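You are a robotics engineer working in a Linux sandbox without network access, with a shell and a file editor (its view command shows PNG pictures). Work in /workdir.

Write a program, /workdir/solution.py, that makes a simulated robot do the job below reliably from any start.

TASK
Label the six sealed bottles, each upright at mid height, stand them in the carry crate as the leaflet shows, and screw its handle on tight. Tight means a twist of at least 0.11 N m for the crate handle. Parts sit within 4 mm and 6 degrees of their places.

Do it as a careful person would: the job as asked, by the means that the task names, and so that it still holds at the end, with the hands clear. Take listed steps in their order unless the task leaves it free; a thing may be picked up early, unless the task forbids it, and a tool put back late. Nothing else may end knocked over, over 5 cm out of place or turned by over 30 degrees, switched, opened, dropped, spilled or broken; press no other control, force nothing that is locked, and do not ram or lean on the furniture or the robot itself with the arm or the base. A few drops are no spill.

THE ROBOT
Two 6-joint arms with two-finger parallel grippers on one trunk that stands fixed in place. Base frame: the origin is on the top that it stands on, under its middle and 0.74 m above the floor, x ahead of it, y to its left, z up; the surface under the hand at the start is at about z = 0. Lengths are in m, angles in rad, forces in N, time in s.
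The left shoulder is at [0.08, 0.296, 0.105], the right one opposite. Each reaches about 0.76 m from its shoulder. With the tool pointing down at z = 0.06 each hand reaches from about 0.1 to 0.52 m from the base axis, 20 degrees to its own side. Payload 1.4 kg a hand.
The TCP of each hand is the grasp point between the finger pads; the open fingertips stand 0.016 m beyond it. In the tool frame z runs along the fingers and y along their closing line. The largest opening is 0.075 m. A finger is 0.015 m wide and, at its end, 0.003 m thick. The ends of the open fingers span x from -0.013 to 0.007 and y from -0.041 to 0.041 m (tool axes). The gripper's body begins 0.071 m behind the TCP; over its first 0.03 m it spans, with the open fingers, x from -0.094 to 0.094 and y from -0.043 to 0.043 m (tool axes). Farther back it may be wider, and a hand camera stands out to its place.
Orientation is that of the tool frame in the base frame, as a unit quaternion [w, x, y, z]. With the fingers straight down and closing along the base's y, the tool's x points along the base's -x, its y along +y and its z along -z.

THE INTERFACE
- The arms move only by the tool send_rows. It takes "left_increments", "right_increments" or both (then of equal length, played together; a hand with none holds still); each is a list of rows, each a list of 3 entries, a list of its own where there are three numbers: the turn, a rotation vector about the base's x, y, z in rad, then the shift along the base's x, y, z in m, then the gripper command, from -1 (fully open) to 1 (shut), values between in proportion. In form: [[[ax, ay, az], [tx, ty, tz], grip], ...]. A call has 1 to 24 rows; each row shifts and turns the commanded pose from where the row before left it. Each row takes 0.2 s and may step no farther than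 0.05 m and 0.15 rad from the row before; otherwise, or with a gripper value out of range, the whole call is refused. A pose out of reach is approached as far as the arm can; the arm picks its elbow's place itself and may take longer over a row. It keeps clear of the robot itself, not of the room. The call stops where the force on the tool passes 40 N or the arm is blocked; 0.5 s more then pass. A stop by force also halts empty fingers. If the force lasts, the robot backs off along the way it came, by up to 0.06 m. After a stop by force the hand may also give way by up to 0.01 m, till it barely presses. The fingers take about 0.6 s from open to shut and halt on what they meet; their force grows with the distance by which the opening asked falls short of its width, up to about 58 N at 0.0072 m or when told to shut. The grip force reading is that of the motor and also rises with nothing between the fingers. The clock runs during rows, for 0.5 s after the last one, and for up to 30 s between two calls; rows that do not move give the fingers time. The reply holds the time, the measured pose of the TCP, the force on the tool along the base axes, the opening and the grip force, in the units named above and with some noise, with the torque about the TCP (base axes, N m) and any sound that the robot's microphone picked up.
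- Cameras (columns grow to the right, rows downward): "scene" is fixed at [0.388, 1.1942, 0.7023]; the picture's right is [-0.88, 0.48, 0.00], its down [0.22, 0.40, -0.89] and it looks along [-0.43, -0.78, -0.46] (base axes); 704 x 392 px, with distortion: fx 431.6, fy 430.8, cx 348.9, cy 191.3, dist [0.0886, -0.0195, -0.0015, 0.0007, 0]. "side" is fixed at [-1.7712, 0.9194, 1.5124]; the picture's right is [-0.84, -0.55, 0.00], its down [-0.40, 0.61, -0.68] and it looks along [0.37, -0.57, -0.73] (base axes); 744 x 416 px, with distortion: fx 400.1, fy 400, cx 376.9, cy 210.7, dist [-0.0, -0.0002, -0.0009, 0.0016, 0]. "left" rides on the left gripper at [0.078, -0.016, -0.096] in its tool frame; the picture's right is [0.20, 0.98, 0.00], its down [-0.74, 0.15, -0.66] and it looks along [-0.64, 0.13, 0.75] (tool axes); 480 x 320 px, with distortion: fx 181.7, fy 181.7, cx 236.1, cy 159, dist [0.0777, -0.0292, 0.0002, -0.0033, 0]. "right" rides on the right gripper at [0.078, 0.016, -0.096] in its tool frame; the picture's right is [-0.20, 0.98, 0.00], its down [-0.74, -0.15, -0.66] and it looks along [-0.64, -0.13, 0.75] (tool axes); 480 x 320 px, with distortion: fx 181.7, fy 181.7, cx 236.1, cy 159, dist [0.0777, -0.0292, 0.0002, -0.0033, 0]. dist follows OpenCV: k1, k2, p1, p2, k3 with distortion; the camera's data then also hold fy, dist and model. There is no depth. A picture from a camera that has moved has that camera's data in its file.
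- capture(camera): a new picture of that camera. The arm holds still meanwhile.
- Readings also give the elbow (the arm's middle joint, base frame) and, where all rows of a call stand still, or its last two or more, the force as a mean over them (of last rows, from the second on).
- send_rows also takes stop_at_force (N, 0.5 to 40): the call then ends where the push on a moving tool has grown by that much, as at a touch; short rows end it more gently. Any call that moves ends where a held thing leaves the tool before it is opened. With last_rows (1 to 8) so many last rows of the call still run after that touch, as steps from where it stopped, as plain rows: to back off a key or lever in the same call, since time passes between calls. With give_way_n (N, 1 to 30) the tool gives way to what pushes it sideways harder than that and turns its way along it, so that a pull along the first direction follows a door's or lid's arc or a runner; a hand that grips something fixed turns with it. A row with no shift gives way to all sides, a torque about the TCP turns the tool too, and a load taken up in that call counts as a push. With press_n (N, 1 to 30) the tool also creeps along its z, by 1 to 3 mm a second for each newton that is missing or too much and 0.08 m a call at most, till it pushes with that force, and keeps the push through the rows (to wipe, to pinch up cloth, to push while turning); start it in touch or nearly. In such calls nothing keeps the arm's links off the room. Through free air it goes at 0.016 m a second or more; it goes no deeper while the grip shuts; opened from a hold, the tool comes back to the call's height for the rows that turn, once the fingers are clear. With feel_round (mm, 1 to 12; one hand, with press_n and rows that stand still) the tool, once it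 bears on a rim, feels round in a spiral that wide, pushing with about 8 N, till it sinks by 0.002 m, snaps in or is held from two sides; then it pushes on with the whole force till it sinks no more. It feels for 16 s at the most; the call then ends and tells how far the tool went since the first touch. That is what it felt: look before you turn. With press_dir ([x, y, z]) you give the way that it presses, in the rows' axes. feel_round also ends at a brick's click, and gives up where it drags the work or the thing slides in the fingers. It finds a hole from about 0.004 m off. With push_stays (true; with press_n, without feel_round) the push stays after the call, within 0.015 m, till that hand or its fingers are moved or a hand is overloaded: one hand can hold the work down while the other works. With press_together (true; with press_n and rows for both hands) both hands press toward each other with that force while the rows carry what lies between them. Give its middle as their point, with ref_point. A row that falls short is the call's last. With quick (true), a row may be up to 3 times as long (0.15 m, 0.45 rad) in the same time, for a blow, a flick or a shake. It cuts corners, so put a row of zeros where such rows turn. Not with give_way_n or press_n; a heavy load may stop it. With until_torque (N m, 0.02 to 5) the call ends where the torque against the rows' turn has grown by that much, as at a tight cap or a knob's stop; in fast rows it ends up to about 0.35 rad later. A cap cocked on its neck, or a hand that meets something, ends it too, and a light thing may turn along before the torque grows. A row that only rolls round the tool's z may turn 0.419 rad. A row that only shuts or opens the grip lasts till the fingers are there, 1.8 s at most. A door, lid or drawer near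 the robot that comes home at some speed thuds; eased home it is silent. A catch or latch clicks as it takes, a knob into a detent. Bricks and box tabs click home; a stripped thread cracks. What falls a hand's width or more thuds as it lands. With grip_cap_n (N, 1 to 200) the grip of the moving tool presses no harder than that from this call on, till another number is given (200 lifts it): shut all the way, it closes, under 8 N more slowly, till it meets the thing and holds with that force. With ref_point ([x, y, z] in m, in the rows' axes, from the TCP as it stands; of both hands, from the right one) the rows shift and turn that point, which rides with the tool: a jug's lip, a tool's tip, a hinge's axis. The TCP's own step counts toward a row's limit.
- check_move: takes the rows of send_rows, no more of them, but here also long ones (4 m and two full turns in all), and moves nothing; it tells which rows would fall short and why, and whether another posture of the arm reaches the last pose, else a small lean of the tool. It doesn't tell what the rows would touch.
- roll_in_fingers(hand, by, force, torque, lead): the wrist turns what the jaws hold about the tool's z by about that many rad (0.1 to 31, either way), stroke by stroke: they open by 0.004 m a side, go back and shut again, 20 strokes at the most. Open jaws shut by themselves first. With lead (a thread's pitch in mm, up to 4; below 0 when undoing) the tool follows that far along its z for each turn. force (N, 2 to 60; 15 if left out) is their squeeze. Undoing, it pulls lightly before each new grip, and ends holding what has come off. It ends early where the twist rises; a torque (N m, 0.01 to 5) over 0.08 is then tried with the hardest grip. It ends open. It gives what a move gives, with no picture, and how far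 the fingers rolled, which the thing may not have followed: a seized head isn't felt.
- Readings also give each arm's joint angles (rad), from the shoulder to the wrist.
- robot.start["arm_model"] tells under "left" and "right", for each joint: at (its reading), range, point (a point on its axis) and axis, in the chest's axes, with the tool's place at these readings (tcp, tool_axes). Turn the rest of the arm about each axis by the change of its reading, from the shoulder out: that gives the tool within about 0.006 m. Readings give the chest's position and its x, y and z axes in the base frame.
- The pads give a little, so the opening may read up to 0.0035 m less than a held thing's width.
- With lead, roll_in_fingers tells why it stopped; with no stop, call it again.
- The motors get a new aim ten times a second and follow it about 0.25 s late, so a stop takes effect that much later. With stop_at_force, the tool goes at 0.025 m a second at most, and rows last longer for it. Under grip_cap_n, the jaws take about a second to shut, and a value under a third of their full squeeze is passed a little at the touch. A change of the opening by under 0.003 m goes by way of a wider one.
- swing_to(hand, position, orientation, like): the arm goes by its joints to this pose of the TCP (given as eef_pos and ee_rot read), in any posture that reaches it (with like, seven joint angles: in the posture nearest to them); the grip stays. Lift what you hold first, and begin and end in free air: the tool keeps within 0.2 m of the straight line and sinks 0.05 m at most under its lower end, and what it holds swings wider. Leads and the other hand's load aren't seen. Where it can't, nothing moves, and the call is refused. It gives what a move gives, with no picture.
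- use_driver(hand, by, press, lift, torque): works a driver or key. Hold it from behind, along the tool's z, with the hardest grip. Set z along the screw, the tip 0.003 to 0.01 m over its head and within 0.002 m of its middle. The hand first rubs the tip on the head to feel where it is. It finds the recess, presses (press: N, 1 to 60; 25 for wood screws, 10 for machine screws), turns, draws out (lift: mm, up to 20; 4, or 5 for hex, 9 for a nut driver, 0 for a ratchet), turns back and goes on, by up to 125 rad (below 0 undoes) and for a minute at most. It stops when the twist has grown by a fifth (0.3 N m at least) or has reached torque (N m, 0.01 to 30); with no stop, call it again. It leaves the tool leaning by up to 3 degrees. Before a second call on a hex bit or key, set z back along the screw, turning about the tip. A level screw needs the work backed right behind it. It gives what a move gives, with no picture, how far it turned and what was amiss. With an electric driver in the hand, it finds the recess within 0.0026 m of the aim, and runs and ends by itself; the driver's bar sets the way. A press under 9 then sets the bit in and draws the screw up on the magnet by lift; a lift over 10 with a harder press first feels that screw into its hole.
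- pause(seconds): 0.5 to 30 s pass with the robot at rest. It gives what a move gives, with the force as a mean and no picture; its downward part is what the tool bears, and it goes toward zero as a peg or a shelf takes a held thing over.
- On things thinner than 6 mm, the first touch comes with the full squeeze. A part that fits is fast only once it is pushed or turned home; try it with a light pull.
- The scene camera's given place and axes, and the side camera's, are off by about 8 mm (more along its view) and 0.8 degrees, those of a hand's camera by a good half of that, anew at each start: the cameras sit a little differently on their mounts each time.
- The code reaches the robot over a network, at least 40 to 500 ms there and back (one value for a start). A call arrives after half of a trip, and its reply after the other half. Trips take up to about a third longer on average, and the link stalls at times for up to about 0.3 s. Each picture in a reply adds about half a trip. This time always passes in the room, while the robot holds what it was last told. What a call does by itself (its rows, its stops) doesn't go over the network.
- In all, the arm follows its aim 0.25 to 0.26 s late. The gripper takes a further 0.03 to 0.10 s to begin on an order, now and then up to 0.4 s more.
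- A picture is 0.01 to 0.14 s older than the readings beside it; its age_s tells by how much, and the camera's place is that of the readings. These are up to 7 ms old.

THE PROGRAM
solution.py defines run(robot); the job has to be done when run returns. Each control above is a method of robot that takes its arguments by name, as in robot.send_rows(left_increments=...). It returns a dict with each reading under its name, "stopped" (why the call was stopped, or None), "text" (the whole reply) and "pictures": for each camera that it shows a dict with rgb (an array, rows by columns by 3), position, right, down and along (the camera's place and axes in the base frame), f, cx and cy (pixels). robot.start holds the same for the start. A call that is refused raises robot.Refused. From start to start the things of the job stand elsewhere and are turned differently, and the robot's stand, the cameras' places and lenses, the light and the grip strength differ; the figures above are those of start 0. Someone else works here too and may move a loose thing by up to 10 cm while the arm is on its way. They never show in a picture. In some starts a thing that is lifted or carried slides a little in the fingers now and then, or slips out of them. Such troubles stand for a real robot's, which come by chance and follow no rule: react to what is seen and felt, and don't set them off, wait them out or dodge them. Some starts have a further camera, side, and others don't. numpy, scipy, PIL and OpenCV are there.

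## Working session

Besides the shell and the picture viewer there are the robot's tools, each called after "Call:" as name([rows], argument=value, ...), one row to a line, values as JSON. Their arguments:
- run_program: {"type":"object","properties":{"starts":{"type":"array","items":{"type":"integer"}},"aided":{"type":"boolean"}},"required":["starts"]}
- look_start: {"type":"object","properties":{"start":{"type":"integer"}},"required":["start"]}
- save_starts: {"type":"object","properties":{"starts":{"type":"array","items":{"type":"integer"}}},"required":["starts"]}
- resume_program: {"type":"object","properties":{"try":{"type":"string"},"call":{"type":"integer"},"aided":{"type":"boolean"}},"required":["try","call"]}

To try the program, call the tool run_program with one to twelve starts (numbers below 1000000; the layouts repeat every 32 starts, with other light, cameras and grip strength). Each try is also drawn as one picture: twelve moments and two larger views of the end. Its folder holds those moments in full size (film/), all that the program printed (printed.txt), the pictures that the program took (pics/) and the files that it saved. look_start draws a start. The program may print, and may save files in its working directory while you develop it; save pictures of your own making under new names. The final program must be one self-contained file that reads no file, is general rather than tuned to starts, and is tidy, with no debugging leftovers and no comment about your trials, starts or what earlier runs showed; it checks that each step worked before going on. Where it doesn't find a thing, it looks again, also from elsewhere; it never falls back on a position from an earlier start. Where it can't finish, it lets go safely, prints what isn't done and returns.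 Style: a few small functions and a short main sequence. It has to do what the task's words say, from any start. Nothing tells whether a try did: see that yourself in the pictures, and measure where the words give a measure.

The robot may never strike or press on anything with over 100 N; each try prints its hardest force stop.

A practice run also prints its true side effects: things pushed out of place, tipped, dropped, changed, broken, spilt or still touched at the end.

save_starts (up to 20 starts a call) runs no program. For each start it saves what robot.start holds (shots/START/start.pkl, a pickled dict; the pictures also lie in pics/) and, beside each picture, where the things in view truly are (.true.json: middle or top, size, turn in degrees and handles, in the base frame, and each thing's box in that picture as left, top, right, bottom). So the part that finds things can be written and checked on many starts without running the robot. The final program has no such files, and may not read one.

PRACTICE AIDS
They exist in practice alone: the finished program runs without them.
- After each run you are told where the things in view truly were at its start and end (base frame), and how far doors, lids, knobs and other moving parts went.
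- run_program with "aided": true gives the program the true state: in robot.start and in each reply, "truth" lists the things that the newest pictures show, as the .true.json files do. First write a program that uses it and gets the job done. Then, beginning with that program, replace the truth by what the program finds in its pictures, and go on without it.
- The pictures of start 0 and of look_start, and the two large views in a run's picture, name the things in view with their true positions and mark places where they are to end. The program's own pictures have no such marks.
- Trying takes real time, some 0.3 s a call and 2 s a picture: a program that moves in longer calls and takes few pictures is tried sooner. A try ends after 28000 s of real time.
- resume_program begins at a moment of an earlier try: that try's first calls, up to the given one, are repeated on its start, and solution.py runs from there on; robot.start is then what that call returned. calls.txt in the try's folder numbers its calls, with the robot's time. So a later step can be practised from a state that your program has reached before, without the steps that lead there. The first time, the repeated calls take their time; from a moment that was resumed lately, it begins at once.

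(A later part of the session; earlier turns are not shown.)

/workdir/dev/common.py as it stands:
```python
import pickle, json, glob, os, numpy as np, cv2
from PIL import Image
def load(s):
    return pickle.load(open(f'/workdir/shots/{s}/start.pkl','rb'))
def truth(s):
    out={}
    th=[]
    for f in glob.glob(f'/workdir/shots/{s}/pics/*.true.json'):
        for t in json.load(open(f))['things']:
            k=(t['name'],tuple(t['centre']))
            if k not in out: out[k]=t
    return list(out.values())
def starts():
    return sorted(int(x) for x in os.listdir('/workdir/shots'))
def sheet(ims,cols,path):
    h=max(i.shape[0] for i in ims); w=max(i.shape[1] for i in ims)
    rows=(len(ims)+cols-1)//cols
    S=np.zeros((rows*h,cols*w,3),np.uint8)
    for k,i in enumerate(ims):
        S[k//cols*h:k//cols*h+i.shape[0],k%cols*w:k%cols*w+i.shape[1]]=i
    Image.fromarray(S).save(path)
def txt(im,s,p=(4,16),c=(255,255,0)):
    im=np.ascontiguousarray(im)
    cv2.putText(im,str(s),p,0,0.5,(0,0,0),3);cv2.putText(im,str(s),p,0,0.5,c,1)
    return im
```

Call:
run_program(starts=[44,45,46,47,48,49,50,51,52,53,54,55], aided=true)

```text
start 44: the simulator could not run this start; take another

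start 45: the program ran to its end; ended at 43 s after 29 calls; force stops 0; side effects: none; picture: runs/029_start45/film.png
truly, at the start (base frame, m): carry crate middle [0.364, 0.097, 0.031], turned 91.0 degrees; sealed bottle middle [0.159, 0.336, 0.079], turned -168.0 degrees; sticky label middle [0.152, -0.015, 0.042], turned 169.0 degrees; sealed bottle middle [0.237, 0.374, 0.079], turned 102.0 degrees; sticky label middle [0.142, -0.069, 0.042], turned 169.0 degrees; sealed bottle middle [0.336, 0.321, 0.079], turned 35.0 degrees; sticky label middle [0.131, -0.123, 0.042], turned 169.0 degrees; sealed bottle middle [0.182, 0.471, 0.079], turned -160.0 degrees; sticky label middle [0.217, -0.027, 0.042], turned 169.0 degrees; sealed bottle middle [0.277, 0.478, 0.079], turned 148.0 degrees; sticky label middle [0.207, -0.081, 0.042], turned 169.0 degrees; sealed bottle middle [0.366, 0.431, 0.079], turned -101.0 degrees; sticky label middle [0.196, -0.135, 0.042], turned 169.0 degrees; crate handle middle [0.321, -0.074, 0.088], turned -100.0 degrees; filling funnel middle [0.386, -0.353, 0.041], turned -90.0 degrees; funnel lid middle [0.386, -0.263, 0.013], turned -90.0 degrees
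truly, at the end (base frame, m): carry crate middle [0.364, 0.097, 0.031], turned 91.0 degrees; sealed bottle middle [0.159, 0.336, 0.079], turned -168.0 degrees; sticky label middle [0.152, -0.015, 0.042], turned 169.0 degrees; sealed bottle middle [0.237, 0.374, 0.079], turned 102.0 degrees; sticky label middle [0.142, -0.069, 0.042], turned 169.0 degrees; sealed bottle middle [0.336, 0.321, 0.079], turned 35.0 degrees; sticky label middle [0.131, -0.123, 0.042], turned 169.0 degrees; sealed bottle middle [0.182, 0.471, 0.079], turned -160.0 degrees; sticky label middle [0.217, -0.027, 0.042], turned 169.0 degrees; sealed bottle middle [0.277, 0.478, 0.079], turned 148.0 degrees; sticky label middle [0.207, -0.081, 0.042], turned 169.0 degrees; sealed bottle middle [0.366, 0.431, 0.079], turned -101.0 degrees; sticky label middle [0.196, -0.135, 0.042], turned 169.0 degrees; crate handle middle [0.321, -0.074, 0.088], turned -100.0 degrees; filling funnel middle [0.298, -0.353, 0.041], turned -90.0 degrees; filling funnel middle [0.21, -0.353, 0.041], turned -90.0 degrees

start 46: the program ran to its end; ended at 34 s after 29 calls; force stops 0; side effects: none; picture: runs/029_start46/film.png
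truly, at the start (base frame, m): carry crate middle [0.425, 0.356, 0.031], turned -85.0 degrees; sealed bottle middle [0.158, 0.563, 0.079], turned 134.0 degrees; sticky label middle [0.225, 0.231, 0.042], turned 174.0 degrees; sealed bottle middle [0.28, 0.528, 0.079], turned -159.0 degrees; sticky label middle [0.219, 0.176, 0.042], turned 174.0 degrees; sealed bottle middle [0.44, 0.591, 0.079], turned 118.0 degrees; sticky label middle [0.212, 0.122, 0.042], turned 174.0 degrees; sealed bottle middle [0.245, 0.635, 0.079], turned -175.0 degrees; sticky label middle [0.29, 0.224, 0.042], turned 174.0 degrees; sealed bottle middle [0.286, 0.718, 0.079], turned 17.0 degrees; sticky label middle [0.284, 0.169, 0.042], turned 174.0 degrees; sealed bottle middle [0.47, 0.701, 0.079], turned 145.0 degrees; sticky label middle [0.278, 0.114, 0.042], turned 174.0 degrees; crate handle middle [0.379, 0.17, 0.088], turned -64.0 degrees; drip tray middle [0.428, -0.315, 0.011], turned -90.0 degrees; stand base middle [0.318, -0.315, 0.111], turned -90.0 degrees
truly, at the end (base frame, m): carry crate middle [0.425, 0.356, 0.031], turned -85.0 degrees; sealed bottle middle [0.158, 0.563, 0.079], turned 134.0 degrees; sticky label middle [0.225, 0.231, 0.042], turned 174.0 degrees; sealed bottle middle [0.28, 0.528, 0.079], turned -159.0 degrees; sticky label middle [0.219, 0.176, 0.042], turned 174.0 degrees; sealed bottle middle [0.44, 0.591, 0.079], turned 118.0 degrees; sticky label middle [0.212, 0.122, 0.042], turned 174.0 degrees; sealed bottle middle [0.245, 0.635, 0.079], turned -175.0 degrees; sticky label middle [0.29, 0.224, 0.042], turned 174.0 degrees; sealed bottle middle [0.286, 0.718, 0.079], turned 17.0 degrees; sticky label middle [0.284, 0.169, 0.042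], turned 174.0 degrees; sealed bottle middle [0.47, 0.701, 0.079], turned 145.0 degrees; sticky label middle [0.278, 0.114, 0.042], turned 174.0 degrees; crate handle middle [0.379, 0.17, 0.088], turned -64.0 degrees; label rack middle [0.251, 0.173, 0.023], turned -96.0 degrees; handle stand middle [0.379, 0.17, 0.02], turned -64.0 degrees

start 47: the program ran to its end; ended at 32 s after 29 calls; force stops 0; side effects: none; picture: runs/029_start47/film.png
truly, at the start (base frame, m): carry crate middle [0.359, 0.206, 0.031], turned -162.0 degrees; sealed bottle middle [0.182, 0.423, 0.079], turned 53.0 degrees; sticky label middle [0.119, 0.114, 0.042], turned 166.0 degrees; sealed bottle middle [0.307, 0.37, 0.079], turned -11.0 degrees; sticky label middle [0.106, 0.061, 0.042], turned 166.0 degrees; sealed bottle middle [0.383, 0.444, 0.079], turned -96.0 degrees; sticky label middle [0.092, 0.008, 0.042], turned 166.0 degrees; sealed bottle middle [0.189, 0.595, 0.079], turned -55.0 degrees; sticky label middle [0.183, 0.099, 0.042], turned 166.0 degrees; sealed bottle middle [0.277, 0.485, 0.079], turned 110.0 degrees; sticky label middle [0.17, 0.045, 0.042], turned 166.0 degrees; sealed bottle middle [0.396, 0.581, 0.079], turned 176.0 degrees; sticky label middle [0.157, -0.008, 0.042], turned 166.0 degrees; crate handle middle [0.42, 0.062, 0.088], turned -88.0 degrees; filling funnel middle [0.386, -0.253, 0.041], turned -90.0 degrees; filling funnel middle [0.298, -0.253, 0.041], turned -90.0 degrees
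truly, at the end (base frame, m): carry crate middle [0.359, 0.206, 0.031], turned -162.0 degrees; sealed bottle middle [0.182, 0.423, 0.079], turned 53.0 degrees; sticky label middle [0.119, 0.114, 0.042], turned 166.0 degrees; sealed bottle middle [0.307, 0.37, 0.079], turned -11.0 degrees; sticky label middle [0.106, 0.061, 0.042], turned 166.0 degrees; sealed bottle middle [0.383, 0.444, 0.079], turned -96.0 degrees; sticky label middle [0.092, 0.008, 0.042], turned 166.0 degrees; sealed bottle middle [0.189, 0.595, 0.079], turned -55.0 degrees; sticky label middle [0.183, 0.099, 0.042], turned 166.0 degrees; sealed bottle middle [0.277, 0.485, 0.079], turned 110.0 degrees; sticky label middle [0.17, 0.045, 0.042], turned 166.0 degrees; sealed bottle middle [0.396, 0.581, 0.079], turned 176.0 degrees; sticky label middle [0.157, -0.008, 0.042], turned 166.0 degrees; crate handle middle [0.42, 0.062, 0.088], turned -88.0 degrees; stand base middle [0.268, -0.465, 0.111], turned -90.0 degrees; bottle cradle middle [0.203, 0.245, 0.018], turned -90.0 degrees

start 48: the program ran to its end; ended at 29 s after 29 calls; force stops 0; side effects: none; picture: runs/029_start48/film.png
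truly, at the start (base frame, m): carry crate middle [0.424, 0.184, 0.031], turned -88.0 degrees; sealed bottle middle [0.241, 0.332, 0.079], turned 130.0 degrees; sealed bottle middle [0.353, 0.365, 0.079], turned 149.0 degrees; sealed bottle middle [0.475, 0.426, 0.079], turned 55.0 degrees; sticky label middle [0.237, -0.1, 0.042], turned -157.0 degrees; sealed bottle middle [0.117, 0.412, 0.079], turned 33.0 degrees; sealed bottle middle [0.244, 0.459, 0.079], turned 119.0 degrees; sealed bottle middle [0.531, 0.511, 0.079], turned 77.0 degrees; crate handle middle [0.421, 0.019, 0.088], turned -102.0 degrees; filling funnel middle [0.436, -0.303, 0.041], turned -90.0 degrees; filling funnel middle [0.348, -0.303, 0.041], turned -90.0 degrees; funnel rack middle [0.348, -0.303, 0.017], turned 0.0 degrees; funnel lid middle [0.436, -0.213, 0.013], turned -90.0 degrees; funnel lid middle [0.348, -0.213, 0.013], turned -90.0 degrees; filling funnel middle [0.26, -0.303, 0.041], turned -90.0 degrees; funnel lid middle [0.26, -0.213, 0.013], turned -90.0 degrees
truly, at the end (base frame, m): carry crate middle [0.424, 0.184, 0.031], turned -88.0 degrees; sealed bottle middle [0.241, 0.332, 0.079], turned 130.0 degrees; sticky label middle [0.195, 0.001, 0.042], turned -157.0 degrees; sealed bottle middle [0.353, 0.365, 0.079], turned 149.0 degrees; sticky label middle [0.216, -0.05, 0.042], turned -157.0 degrees; sealed bottle middle [0.475, 0.426, 0.079], turned 55.0 degrees; sticky label middle [0.237, -0.1, 0.042], turned -157.0 degrees; sealed bottle middle [0.117, 0.412, 0.079], turned 33.0 degrees; sticky label middle [0.256, 0.026, 0.042], turned -157.0 degrees; sealed bottle middle [0.244, 0.459, 0.079], turned 119.0 degrees; sticky label middle [0.277, -0.024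, 0.042], turned -157.0 degrees; sealed bottle middle [0.531, 0.511, 0.079], turned 77.0 degrees; sticky label middle [0.298, -0.075, 0.042], turned -157.0 degrees; crate handle middle [0.421, 0.019, 0.088], turned -102.0 degrees; bottle cradle middle [0.253, 0.195, 0.018], turned -90.0 degrees; stand base middle [0.318, -0.515, 0.111], turned -90.0 degrees

start 49: the program ran to its end; ended at 32 s after 29 calls; force stops 0; side effects: none; picture: runs/029_start49/film.png
truly, at the start (base frame, m): carry crate middle [0.406, 0.183, 0.031], turned 71.0 degrees; sealed bottle middle [0.242, 0.361, 0.079], turned -170.0 degrees; sticky label middle [0.265, -0.013, 0.042], turned 173.0 degrees; sealed bottle middle [0.369, 0.361, 0.079], turned 21.0 degrees; sticky label middle [0.258, -0.067, 0.042], turned 173.0 degrees; sealed bottle middle [0.447, 0.437, 0.079], turned 83.0 degrees; sticky label middle [0.251, -0.122, 0.042], turned 173.0 degrees; sealed bottle middle [0.137, 0.504, 0.079], turned -93.0 degrees; sticky label middle [0.33, -0.021, 0.042], turned 173.0 degrees; sealed bottle middle [0.266, 0.501, 0.079], turned 175.0 degrees; sticky label middle [0.323, -0.076, 0.042], turned 173.0 degrees; sealed bottle middle [0.401, 0.525, 0.079], turned 115.0 degrees; sticky label middle [0.316, -0.13, 0.042], turned 173.0 degrees; crate handle middle [0.454, -0.038, 0.088], turned -107.0 degrees; filling funnel middle [0.436, -0.303, 0.041], turned -90.0 degrees; filling funnel middle [0.348, -0.303, 0.041], turned -90.0 degrees
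truly, at the end (base frame, m): carry crate middle [0.406, 0.183, 0.031], turned 71.0 degrees; sealed bottle middle [0.242, 0.361, 0.079], turned -170.0 degrees; sticky label middle [0.265, -0.013, 0.042], turned 173.0 degrees; sealed bottle middle [0.369, 0.361, 0.079], turned 21.0 degrees; sticky label middle [0.258, -0.067, 0.042], turned 173.0 degrees; sealed bottle middle [0.447, 0.437, 0.079], turned 83.0 degrees; sticky label middle [0.251, -0.122, 0.042], turned 173.0 degrees; sealed bottle middle [0.137, 0.504, 0.079], turned -93.0 degrees; sticky label middle [0.33, -0.021, 0.042], turned 173.0 degrees; sealed bottle middle [0.266, 0.501, 0.079], turned 175.0 degrees; sticky label middle [0.323, -0.076, 0.042], turned 173.0 degrees; sealed bottle middle [0.401, 0.525, 0.079], turned 115.0 degrees; sticky label middle [0.316, -0.13, 0.042], turned 173.0 degrees; crate handle middle [0.454, -0.038, 0.088], turned -107.0 degrees; bottle cradle middle [0.253, 0.195, 0.018], turned -90.0 degrees; stand base middle [0.318, -0.515, 0.111], turned -90.0 degrees

start 50: the program ran to its end; ended at 43 s after 29 calls; force stops 0; side effects: none; picture: runs/029_start50/film.png
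truly, at the start (base frame, m): carry crate middle [0.405, 0.319, 0.031], turned -177.0 degrees; sealed bottle middle [0.247, 0.473, 0.079], turned -112.0 degrees; sticky label middle [0.214, 0.153, 0.042], turned 156.0 degrees; sealed bottle middle [0.347, 0.465, 0.079], turned 53.0 degrees; sticky label middle [0.191, 0.102, 0.042], turned 156.0 degrees; sealed bottle middle [0.45, 0.497, 0.079], turned 21.0 degrees; sticky label middle [0.169, 0.052, 0.042], turned 156.0 degrees; sealed bottle middle [0.212, 0.561, 0.079], turned -118.0 degrees; sticky label middle [0.274, 0.126, 0.042], turned 156.0 degrees; sealed bottle middle [0.312, 0.602, 0.079], turned 98.0 degrees; sticky label middle [0.252, 0.076, 0.042], turned 156.0 degrees; sealed bottle middle [0.529, 0.549, 0.079], turned -85.0 degrees; sticky label middle [0.23, 0.025, 0.042], turned 156.0 degrees; crate handle middle [0.4, 0.133, 0.088], turned -76.0 degrees; filling funnel middle [0.436, -0.203, 0.041], turned -90.0 degrees; filling funnel middle [0.348, -0.203, 0.041], turned -90.0 degrees
truly, at the end (base frame, m): carry crate middle [0.405, 0.319, 0.031], turned -177.0 degrees; sealed bottle middle [0.247, 0.473, 0.079], turned -112.0 degrees; sticky label middle [0.214, 0.153, 0.042], turned 156.0 degrees; sealed bottle middle [0.347, 0.465, 0.079], turned 53.0 degrees; sticky label middle [0.191, 0.102, 0.042], turned 156.0 degrees; sealed bottle middle [0.45, 0.497, 0.079], turned 21.0 degrees; sticky label middle [0.169, 0.052, 0.042], turned 156.0 degrees; sealed bottle middle [0.212, 0.561, 0.079], turned -118.0 degrees; sticky label middle [0.274, 0.126, 0.042], turned 156.0 degrees; sealed bottle middle [0.312, 0.602, 0.079], turned 98.0 degrees; sticky label middle [0.252, 0.076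, 0.042], turned 156.0 degrees; sealed bottle middle [0.529, 0.549, 0.079], turned -85.0 degrees; sticky label middle [0.23, 0.025, 0.042], turned 156.0 degrees; crate handle middle [0.4, 0.133, 0.088], turned -76.0 degrees; bottle cradle middle [0.253, 0.295, 0.018], turned -90.0 degrees; stand base middle [0.318, -0.415, 0.111], turned -90.0 degrees

start 51: the program ran to its end; ended at 38 s after 29 calls; force stops 0; side effects: none; picture: runs/029_start51/film.png
truly, at the start (base frame, m): carry crate middle [0.378, 0.127, 0.031], turned -98.0 degrees; sealed bottle middle [0.254, 0.268, 0.025], turned 2.0 degrees; sticky label middle [0.14, -0.029, 0.042], turned -163.0 degrees; sealed bottle middle [0.316, 0.271, 0.079], turned 151.0 degrees; sticky label middle [0.156, -0.082, 0.042], turned -163.0 degrees; sealed bottle middle [0.407, 0.318, 0.079], turned -162.0 degrees; sticky label middle [0.172, -0.134, 0.042], turned -163.0 degrees; sealed bottle middle [0.169, 0.443, 0.079], turned -161.0 degrees; sticky label middle [0.203, -0.01, 0.042], turned -163.0 degrees; sealed bottle middle [0.281, 0.371, 0.079], turned -33.0 degrees; sticky label middle [0.219, -0.062, 0.042], turned -163.0 degrees; sealed bottle middle [0.385, 0.413, 0.079], turned 133.0 degrees; sticky label middle [0.235, -0.115, 0.042], turned -163.0 degrees; crate handle middle [0.4, -0.022, 0.088], turned -101.0 degrees; filling funnel middle [0.386, -0.353, 0.041], turned -90.0 degrees; funnel lid middle [0.386, -0.263, 0.013], turned -90.0 degrees
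truly, at the end (base frame, m): carry crate middle [0.378, 0.127, 0.031], turned -98.0 degrees; sealed bottle middle [0.254, 0.268, 0.025], turned 2.0 degrees; sticky label middle [0.14, -0.029, 0.042], turned -163.0 degrees; sealed bottle middle [0.316, 0.271, 0.079], turned 151.0 degrees; sticky label middle [0.156, -0.082, 0.042], turned -163.0 degrees; sealed bottle middle [0.407, 0.318, 0.079], turned -162.0 degrees; sticky label middle [0.172, -0.134, 0.042], turned -163.0 degrees; sealed bottle middle [0.169, 0.443, 0.079], turned -161.0 degrees; sticky label middle [0.203, -0.01, 0.042], turned -163.0 degrees; sealed bottle middle [0.281, 0.371, 0.079], turned -33.0 degrees; sticky label middle [0.219, -0.062, 0.042], turned -163.0 degrees; sealed bottle middle [0.385, 0.413, 0.079], turned 133.0 degrees; sticky label middle [0.235, -0.115, 0.042], turned -163.0 degrees; crate handle middle [0.4, -0.022, 0.088], turned -101.0 degrees; bottle cradle middle [0.203, 0.145, 0.018], turned -90.0 degrees; filling funnel middle [0.298, -0.353, 0.041], turned -90.0 degrees

start 52: the program ran to its end; ended at 37 s after 29 calls; force stops 0; side effects: none; picture: runs/029_start52/film.png
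truly, at the start (base frame, m): carry crate middle [0.417, 0.342, 0.031], turned 161.0 degrees; sealed bottle middle [0.156, 0.413, 0.079], turned 91.0 degrees; sealed bottle middle [0.37, 0.534, 0.079], turned -103.0 degrees; sealed bottle middle [0.483, 0.611, 0.079], turned 135.0 degrees; sealed bottle middle [0.139, 0.597, 0.079], turned -60.0 degrees; sticky label middle [0.362, 0.197, 0.042], turned 179.0 degrees; sealed bottle middle [0.266, 0.609, 0.079], turned 87.0 degrees; sticky label middle [0.361, 0.142, 0.042], turned 179.0 degrees; sealed bottle middle [0.326, 0.704, 0.079], turned -61.0 degrees; sticky label middle [0.36, 0.087, 0.042], turned 179.0 degrees; crate handle middle [0.46, 0.169, 0.088], turned -101.0 degrees; drip tray middle [0.428, -0.315, 0.011], turned -90.0 degrees; stand base middle [0.318, -0.315, 0.111], turned -90.0 degrees; funnel rail middle [0.509, -0.315, 0.018], turned -90.0 degrees; rail rest middle [0.509, -0.315, 0.007], turned -90.0 degrees; handle stand middle [0.46, 0.169, 0.02], turned -101.0 degrees
truly, at the end (base frame, m): carry crate middle [0.417, 0.342, 0.031], turned 161.0 degrees; sealed bottle middle [0.156, 0.413, 0.079], turned 91.0 degrees; sticky label middle [0.296, 0.199, 0.042], turned 179.0 degrees; sealed bottle middle [0.37, 0.534, 0.079], turned -103.0 degrees; sticky label middle [0.295, 0.144, 0.042], turned 179.0 degrees; sealed bottle middle [0.483, 0.611, 0.079], turned 135.0 degrees; sticky label middle [0.294, 0.089, 0.042], turned 179.0 degrees; sealed bottle middle [0.139, 0.597, 0.079], turned -60.0 degrees; sticky label middle [0.362, 0.197, 0.042], turned 179.0 degrees; sealed bottle middle [0.266, 0.609, 0.079], turned 87.0 degrees; sticky label middle [0.361, 0.142, 0.042],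 turned 179.0 degrees; sealed bottle middle [0.326, 0.704, 0.079], turned -61.0 degrees; sticky label middle [0.36, 0.087, 0.042], turned 179.0 degrees; crate handle middle [0.46, 0.169, 0.088], turned -101.0 degrees; label rack middle [0.328, 0.143, 0.023], turned -91.0 degrees; stand base middle [0.318, -0.315, 0.111], turned -90.0 degrees

start 53: the program ran to its end; ended at 40 s after 29 calls; force stops 0; side effects: none; picture: runs/029_start53/film.png
truly, at the start (base frame, m): carry crate middle [0.405, 0.233, 0.031], turned -74.0 degrees; sealed bottle middle [0.196, 0.43, 0.079], turned 2.0 degrees; sealed bottle middle [0.305, 0.402, 0.079], turned -84.0 degrees; sealed bottle middle [0.424, 0.415, 0.079], turned 80.0 degrees; sticky label middle [0.231, -0.042, 0.042], turned 180.0 degrees; sealed bottle middle [0.208, 0.529, 0.079], turned 130.0 degrees; sealed bottle middle [0.341, 0.52, 0.079], turned -98.0 degrees; sealed bottle middle [0.514, 0.536, 0.079], turned 118.0 degrees; sticky label middle [0.297, -0.042, 0.042], turned 180.0 degrees; crate handle middle [0.429, 0.016, 0.088], turned -71.0 degrees; filling funnel middle [0.436, -0.253, 0.041], turned -90.0 degrees; filling funnel middle [0.348, -0.253, 0.041], turned -90.0 degrees; funnel rack middle [0.348, -0.253, 0.017], turned 0.0 degrees; filling funnel middle [0.26, -0.253, 0.041], turned -90.0 degrees; funnel lid middle [0.436, -0.163, 0.013], turned -90.0 degrees; funnel lid middle [0.348, -0.163, 0.013], turned -90.0 degrees
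truly, at the end (base frame, m): carry crate middle [0.405, 0.233, 0.031], turned -74.0 degrees; sealed bottle middle [0.196, 0.43, 0.079], turned 2.0 degrees; sticky label middle [0.232, 0.068, 0.042], turned 180.0 degrees; sealed bottle middle [0.305, 0.402, 0.079], turned -84.0 degrees; sticky label middle [0.231, 0.013, 0.042], turned 180.0 degrees; sealed bottle middle [0.424, 0.415, 0.079], turned 80.0 degrees; sticky label middle [0.231, -0.042, 0.042], turned 180.0 degrees; sealed bottle middle [0.208, 0.529, 0.079], turned 130.0 degrees; sticky label middle [0.298, 0.068, 0.042], turned 180.0 degrees; sealed bottle middle [0.341, 0.52, 0.079], turned -98.0 degrees; sticky label middle [0.297, 0.013, 0.042], turned 180.0 degrees; sealed bottle middle [0.514, 0.536, 0.079], turned 118.0 degrees; sticky label middle [0.297, -0.042, 0.042], turned 180.0 degrees; crate handle middle [0.429, 0.016, 0.088], turned -71.0 degrees; bottle cradle middle [0.253, 0.245, 0.018], turned -90.0 degrees; stand base middle [0.318, -0.465, 0.111], turned -90.0 degrees

start 54: the program ran to its end; ended at 32 s after 29 calls; force stops 0; side effects: none; picture: runs/029_start54/film.png
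truly, at the start (base frame, m): carry crate middle [0.419, 0.356, 0.031], turned 9.0 degrees; sealed bottle middle [0.229, 0.521, 0.079], turned 123.0 degrees; sticky label middle [0.175, 0.196, 0.042], turned -157.0 degrees; sealed bottle middle [0.436, 0.488, 0.079], turned -36.0 degrees; sticky label middle [0.196, 0.145, 0.042], turned -157.0 degrees; sealed bottle middle [0.348, 0.541, 0.079], turned -58.0 degrees; sticky label middle [0.218, 0.095, 0.042], turned -157.0 degrees; sealed bottle middle [0.129, 0.706, 0.079], turned 139.0 degrees; sticky label middle [0.235, 0.222, 0.042], turned -157.0 degrees; sealed bottle middle [0.294, 0.676, 0.079], turned -83.0 degrees; sticky label middle [0.257, 0.171, 0.042], turned -157.0 degrees; sealed bottle middle [0.489, 0.661, 0.079], turned 110.0 degrees; sticky label middle [0.279, 0.121, 0.042], turned -157.0 degrees; crate handle middle [0.382, 0.219, 0.088], turned -64.0 degrees; drip tray middle [0.428, -0.315, 0.011], turned -90.0 degrees; stand base middle [0.318, -0.315, 0.111], turned -90.0 degrees
truly, at the end (base frame, m): carry crate middle [0.419, 0.356, 0.031], turned 9.0 degrees; sealed bottle middle [0.229, 0.521, 0.079], turned 123.0 degrees; sticky label middle [0.175, 0.196, 0.042], turned -157.0 degrees; sealed bottle middle [0.436, 0.488, 0.079], turned -36.0 degrees; sticky label middle [0.196, 0.145, 0.042], turned -157.0 degrees; sealed bottle middle [0.348, 0.541, 0.079], turned -58.0 degrees; sticky label middle [0.218, 0.095, 0.042], turned -157.0 degrees; sealed bottle middle [0.129, 0.706, 0.079], turned 139.0 degrees; sticky label middle [0.235, 0.222, 0.042], turned -157.0 degrees; sealed bottle middle [0.294, 0.676, 0.079], turned -83.0 degrees; sticky label middle [0.257,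 0.171, 0.042], turned -157.0 degrees; sealed bottle middle [0.489, 0.661, 0.079], turned 110.0 degrees; sticky label middle [0.279, 0.121, 0.042], turned -157.0 degrees; crate handle middle [0.382, 0.219, 0.088], turned -64.0 degrees; label rack middle [0.227, 0.158, 0.023], turned -67.0 degrees; handle stand middle [0.382, 0.219, 0.02], turned -64.0 degrees

start 55: the program ran to its end; ended at 41 s after 29 calls; force stops 0; side effects: none; picture: runs/029_start55/film.png
truly, at the start (base frame, m): carry crate middle [0.345, -0.018, 0.031], turned 179.0 degrees; sealed bottle middle [0.089, 0.111, 0.079], turned 18.0 degrees; sealed bottle middle [0.183, 0.194, 0.079], turned 40.0 degrees; sticky label middle [0.237, -0.194, 0.042], turned -175.0 degrees; sealed bottle middle [0.368, 0.169, 0.079], turned 37.0 degrees; sticky label middle [0.242, -0.249, 0.042], turned -175.0 degrees; sealed bottle middle [0.27, 0.2, 0.079], turned -9.0 degrees; sealed bottle middle [0.281, 0.354, 0.079], turned 134.0 degrees; sticky label middle [0.303, -0.188, 0.042], turned -175.0 degrees; sealed bottle middle [0.409, 0.251, 0.079], turned 179.0 degrees; sticky label middle [0.308, -0.243, 0.042], turned -175.0 degrees; crate handle middle [0.398, -0.169, 0.088], turned -98.0 degrees; funnel lid middle [0.386, -0.363, 0.013], turned -90.0 degrees; funnel lid middle [0.298, -0.363, 0.013], turned -90.0 degrees; handle stand middle [0.398, -0.169, 0.02], turned -98.0 degrees; filling funnel middle [0.386, -0.453, 0.041], turned -90.0 degrees
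truly, at the end (base frame, m): carry crate middle [0.345, -0.018, 0.031], turned 179.0 degrees; sealed bottle middle [0.089, 0.111, 0.079], turned 18.0 degrees; sticky label middle [0.232, -0.139, 0.042], turned -175.0 degrees; sealed bottle middle [0.183, 0.194, 0.079], turned 40.0 degrees; sticky label middle [0.237, -0.194, 0.042], turned -175.0 degrees; sealed bottle middle [0.368, 0.169, 0.079], turned 37.0 degrees; sticky label middle [0.242, -0.249, 0.042], turned -175.0 degrees; sealed bottle middle [0.27, 0.2, 0.079], turned -9.0 degrees; sticky label middle [0.298, -0.133, 0.042], turned -175.0 degrees; sealed bottle middle [0.281, 0.354, 0.079], turned 134.0 degrees; sticky label middle [0.303, -0.188, 0.042], turned -175.0 degrees; sealed bottle middle [0.409, 0.251, 0.079], turned 179.0 degrees; sticky label middle [0.308, -0.243, 0.042], turned -175.0 degrees; crate handle middle [0.398, -0.169, 0.088], turned -98.0 degrees; filling funnel middle [0.298, -0.453, 0.041], turned -90.0 degrees; filling funnel middle [0.21, -0.453, 0.041], turned -90.0 degrees
```

```bash
cd /workdir/dev; python3 - <<'EOF'
from common import *
fs=sorted(glob.glob('../runs/028_start43/pics/*_left.png'))
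sheet([txt(np.array(Image.open(f).convert('RGB'))[::-1,::-1],f[-12:-9]) for f in fs[1:]],4,'../tmp/v.png');print(len(fs))
EOF
```

```text
14
```

```bash
cd /workdir/dev; python3 - <<'EOF'
from common import *
for s in (19,8): print([(t['centre'],t['yaw'],t['tilt']) for t in truth(s) if t['name']=='sealed bottle'])
print([(s,t['centre']) for s in starts() for t in truth(s) if t['name']=='sealed bottle' and t['tilt']>5])
ims=[]
for r in('029_start51','028_start40'):
    fs=sorted(glob.glob(f'../runs/{r}/pics/000_*.png'));print(fs, sorted(os.listdir(f'../runs/{r}/film'))[:3])
    f=sorted(glob.glob(f'../runs/{r}/film/*.png'))[0]
    ims.append(np.array(Image.open(f).convert('RGB')))
    if fs: ims.append(np.array(Image.open([f for f in fs if 'scene' in f][0]).convert('RGB')))
sheet(ims,2,'../tmp/v.png')
EOF
```

```text
[([0.254, 0.268, 0.025], 2.0, 90), ([0.316, 0.271, 0.079], 151.0, 0), ([0.407, 0.318, 0.079], -162.0, 0), ([0.169, 0.443, 0.079], -161.0, 0), ([0.281, 0.371, 0.079], -33.0, 0), ([0.385, 0.413, 0.079], 133.0, 0)]
[([0.182, 0.406, 0.079], -147.0, 0), ([0.269, 0.375, 0.079], -101.0, 0), ([0.437, 0.408, 0.079], -89.0, 0), ([0.048, 0.538, 0.025], 1.0, 90), ([0.339, 0.449, 0.079], -97.0, 0), ([0.503, 0.543, 0.079], 31.0, 0)]
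[(8, [0.048, 0.538, 0.025]), (19, [0.254, 0.268, 0.025]), (30, [0.128, 0.531, 0.025]), (31, [0.23, 0.352, 0.025]), (31, [0.336, 0.487, 0.025])]
['../runs/029_start51/pics/000_left.png', '../runs/029_start51/pics/000_right.png', '../runs/029_start51/pics/000_scene.png', '../runs/029_start51/pics/000_side.png'] ['00_0s.png', '01_6s.png', '02_6s.png']
['../runs/028_start40/pics/000_left.png', '../runs/028_start40/pics/000_right.png', '../runs/028_start40/pics/000_scene.png', '../runs/028_start40/pics/000_side.png'] ['00_0s.png', '01_5s.png', '02_5s.png']
```

```bash
cd /workdir/dev
python3 - <<'EOF'
from common import *
ims=[]
for s in (8,19,30,31):
    print(s,[(t['centre'],t['yaw'],t['size']) for t in truth(s) if t['name']=='sealed bottle' and t['tilt']>5])
    im=np.array(Image.open(f'../shots/{s}/pics/000_scene.png').convert('RGB'))
    ims.append(txt(cv2.resize(im[100:392,0:420],None,fx=1.7,fy=1.7,interpolation=cv2.INTER_CUBIC),s))
sheet(ims,2,'../tmp/v.png')
EOF
```

```text
8 [([0.048, 0.538, 0.025], 1.0, [0.05, 0.05, 0.157])]
19 [([0.254, 0.268, 0.025], 2.0, [0.05, 0.05, 0.157])]
30 [([0.128, 0.531, 0.025], -25.0, [0.05, 0.05, 0.157])]
31 [([0.23, 0.352, 0.025], 2.0, [0.05, 0.05, 0.157]), ([0.336, 0.487, 0.025], -22.0, [0.05, 0.05, 0.157])]
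```

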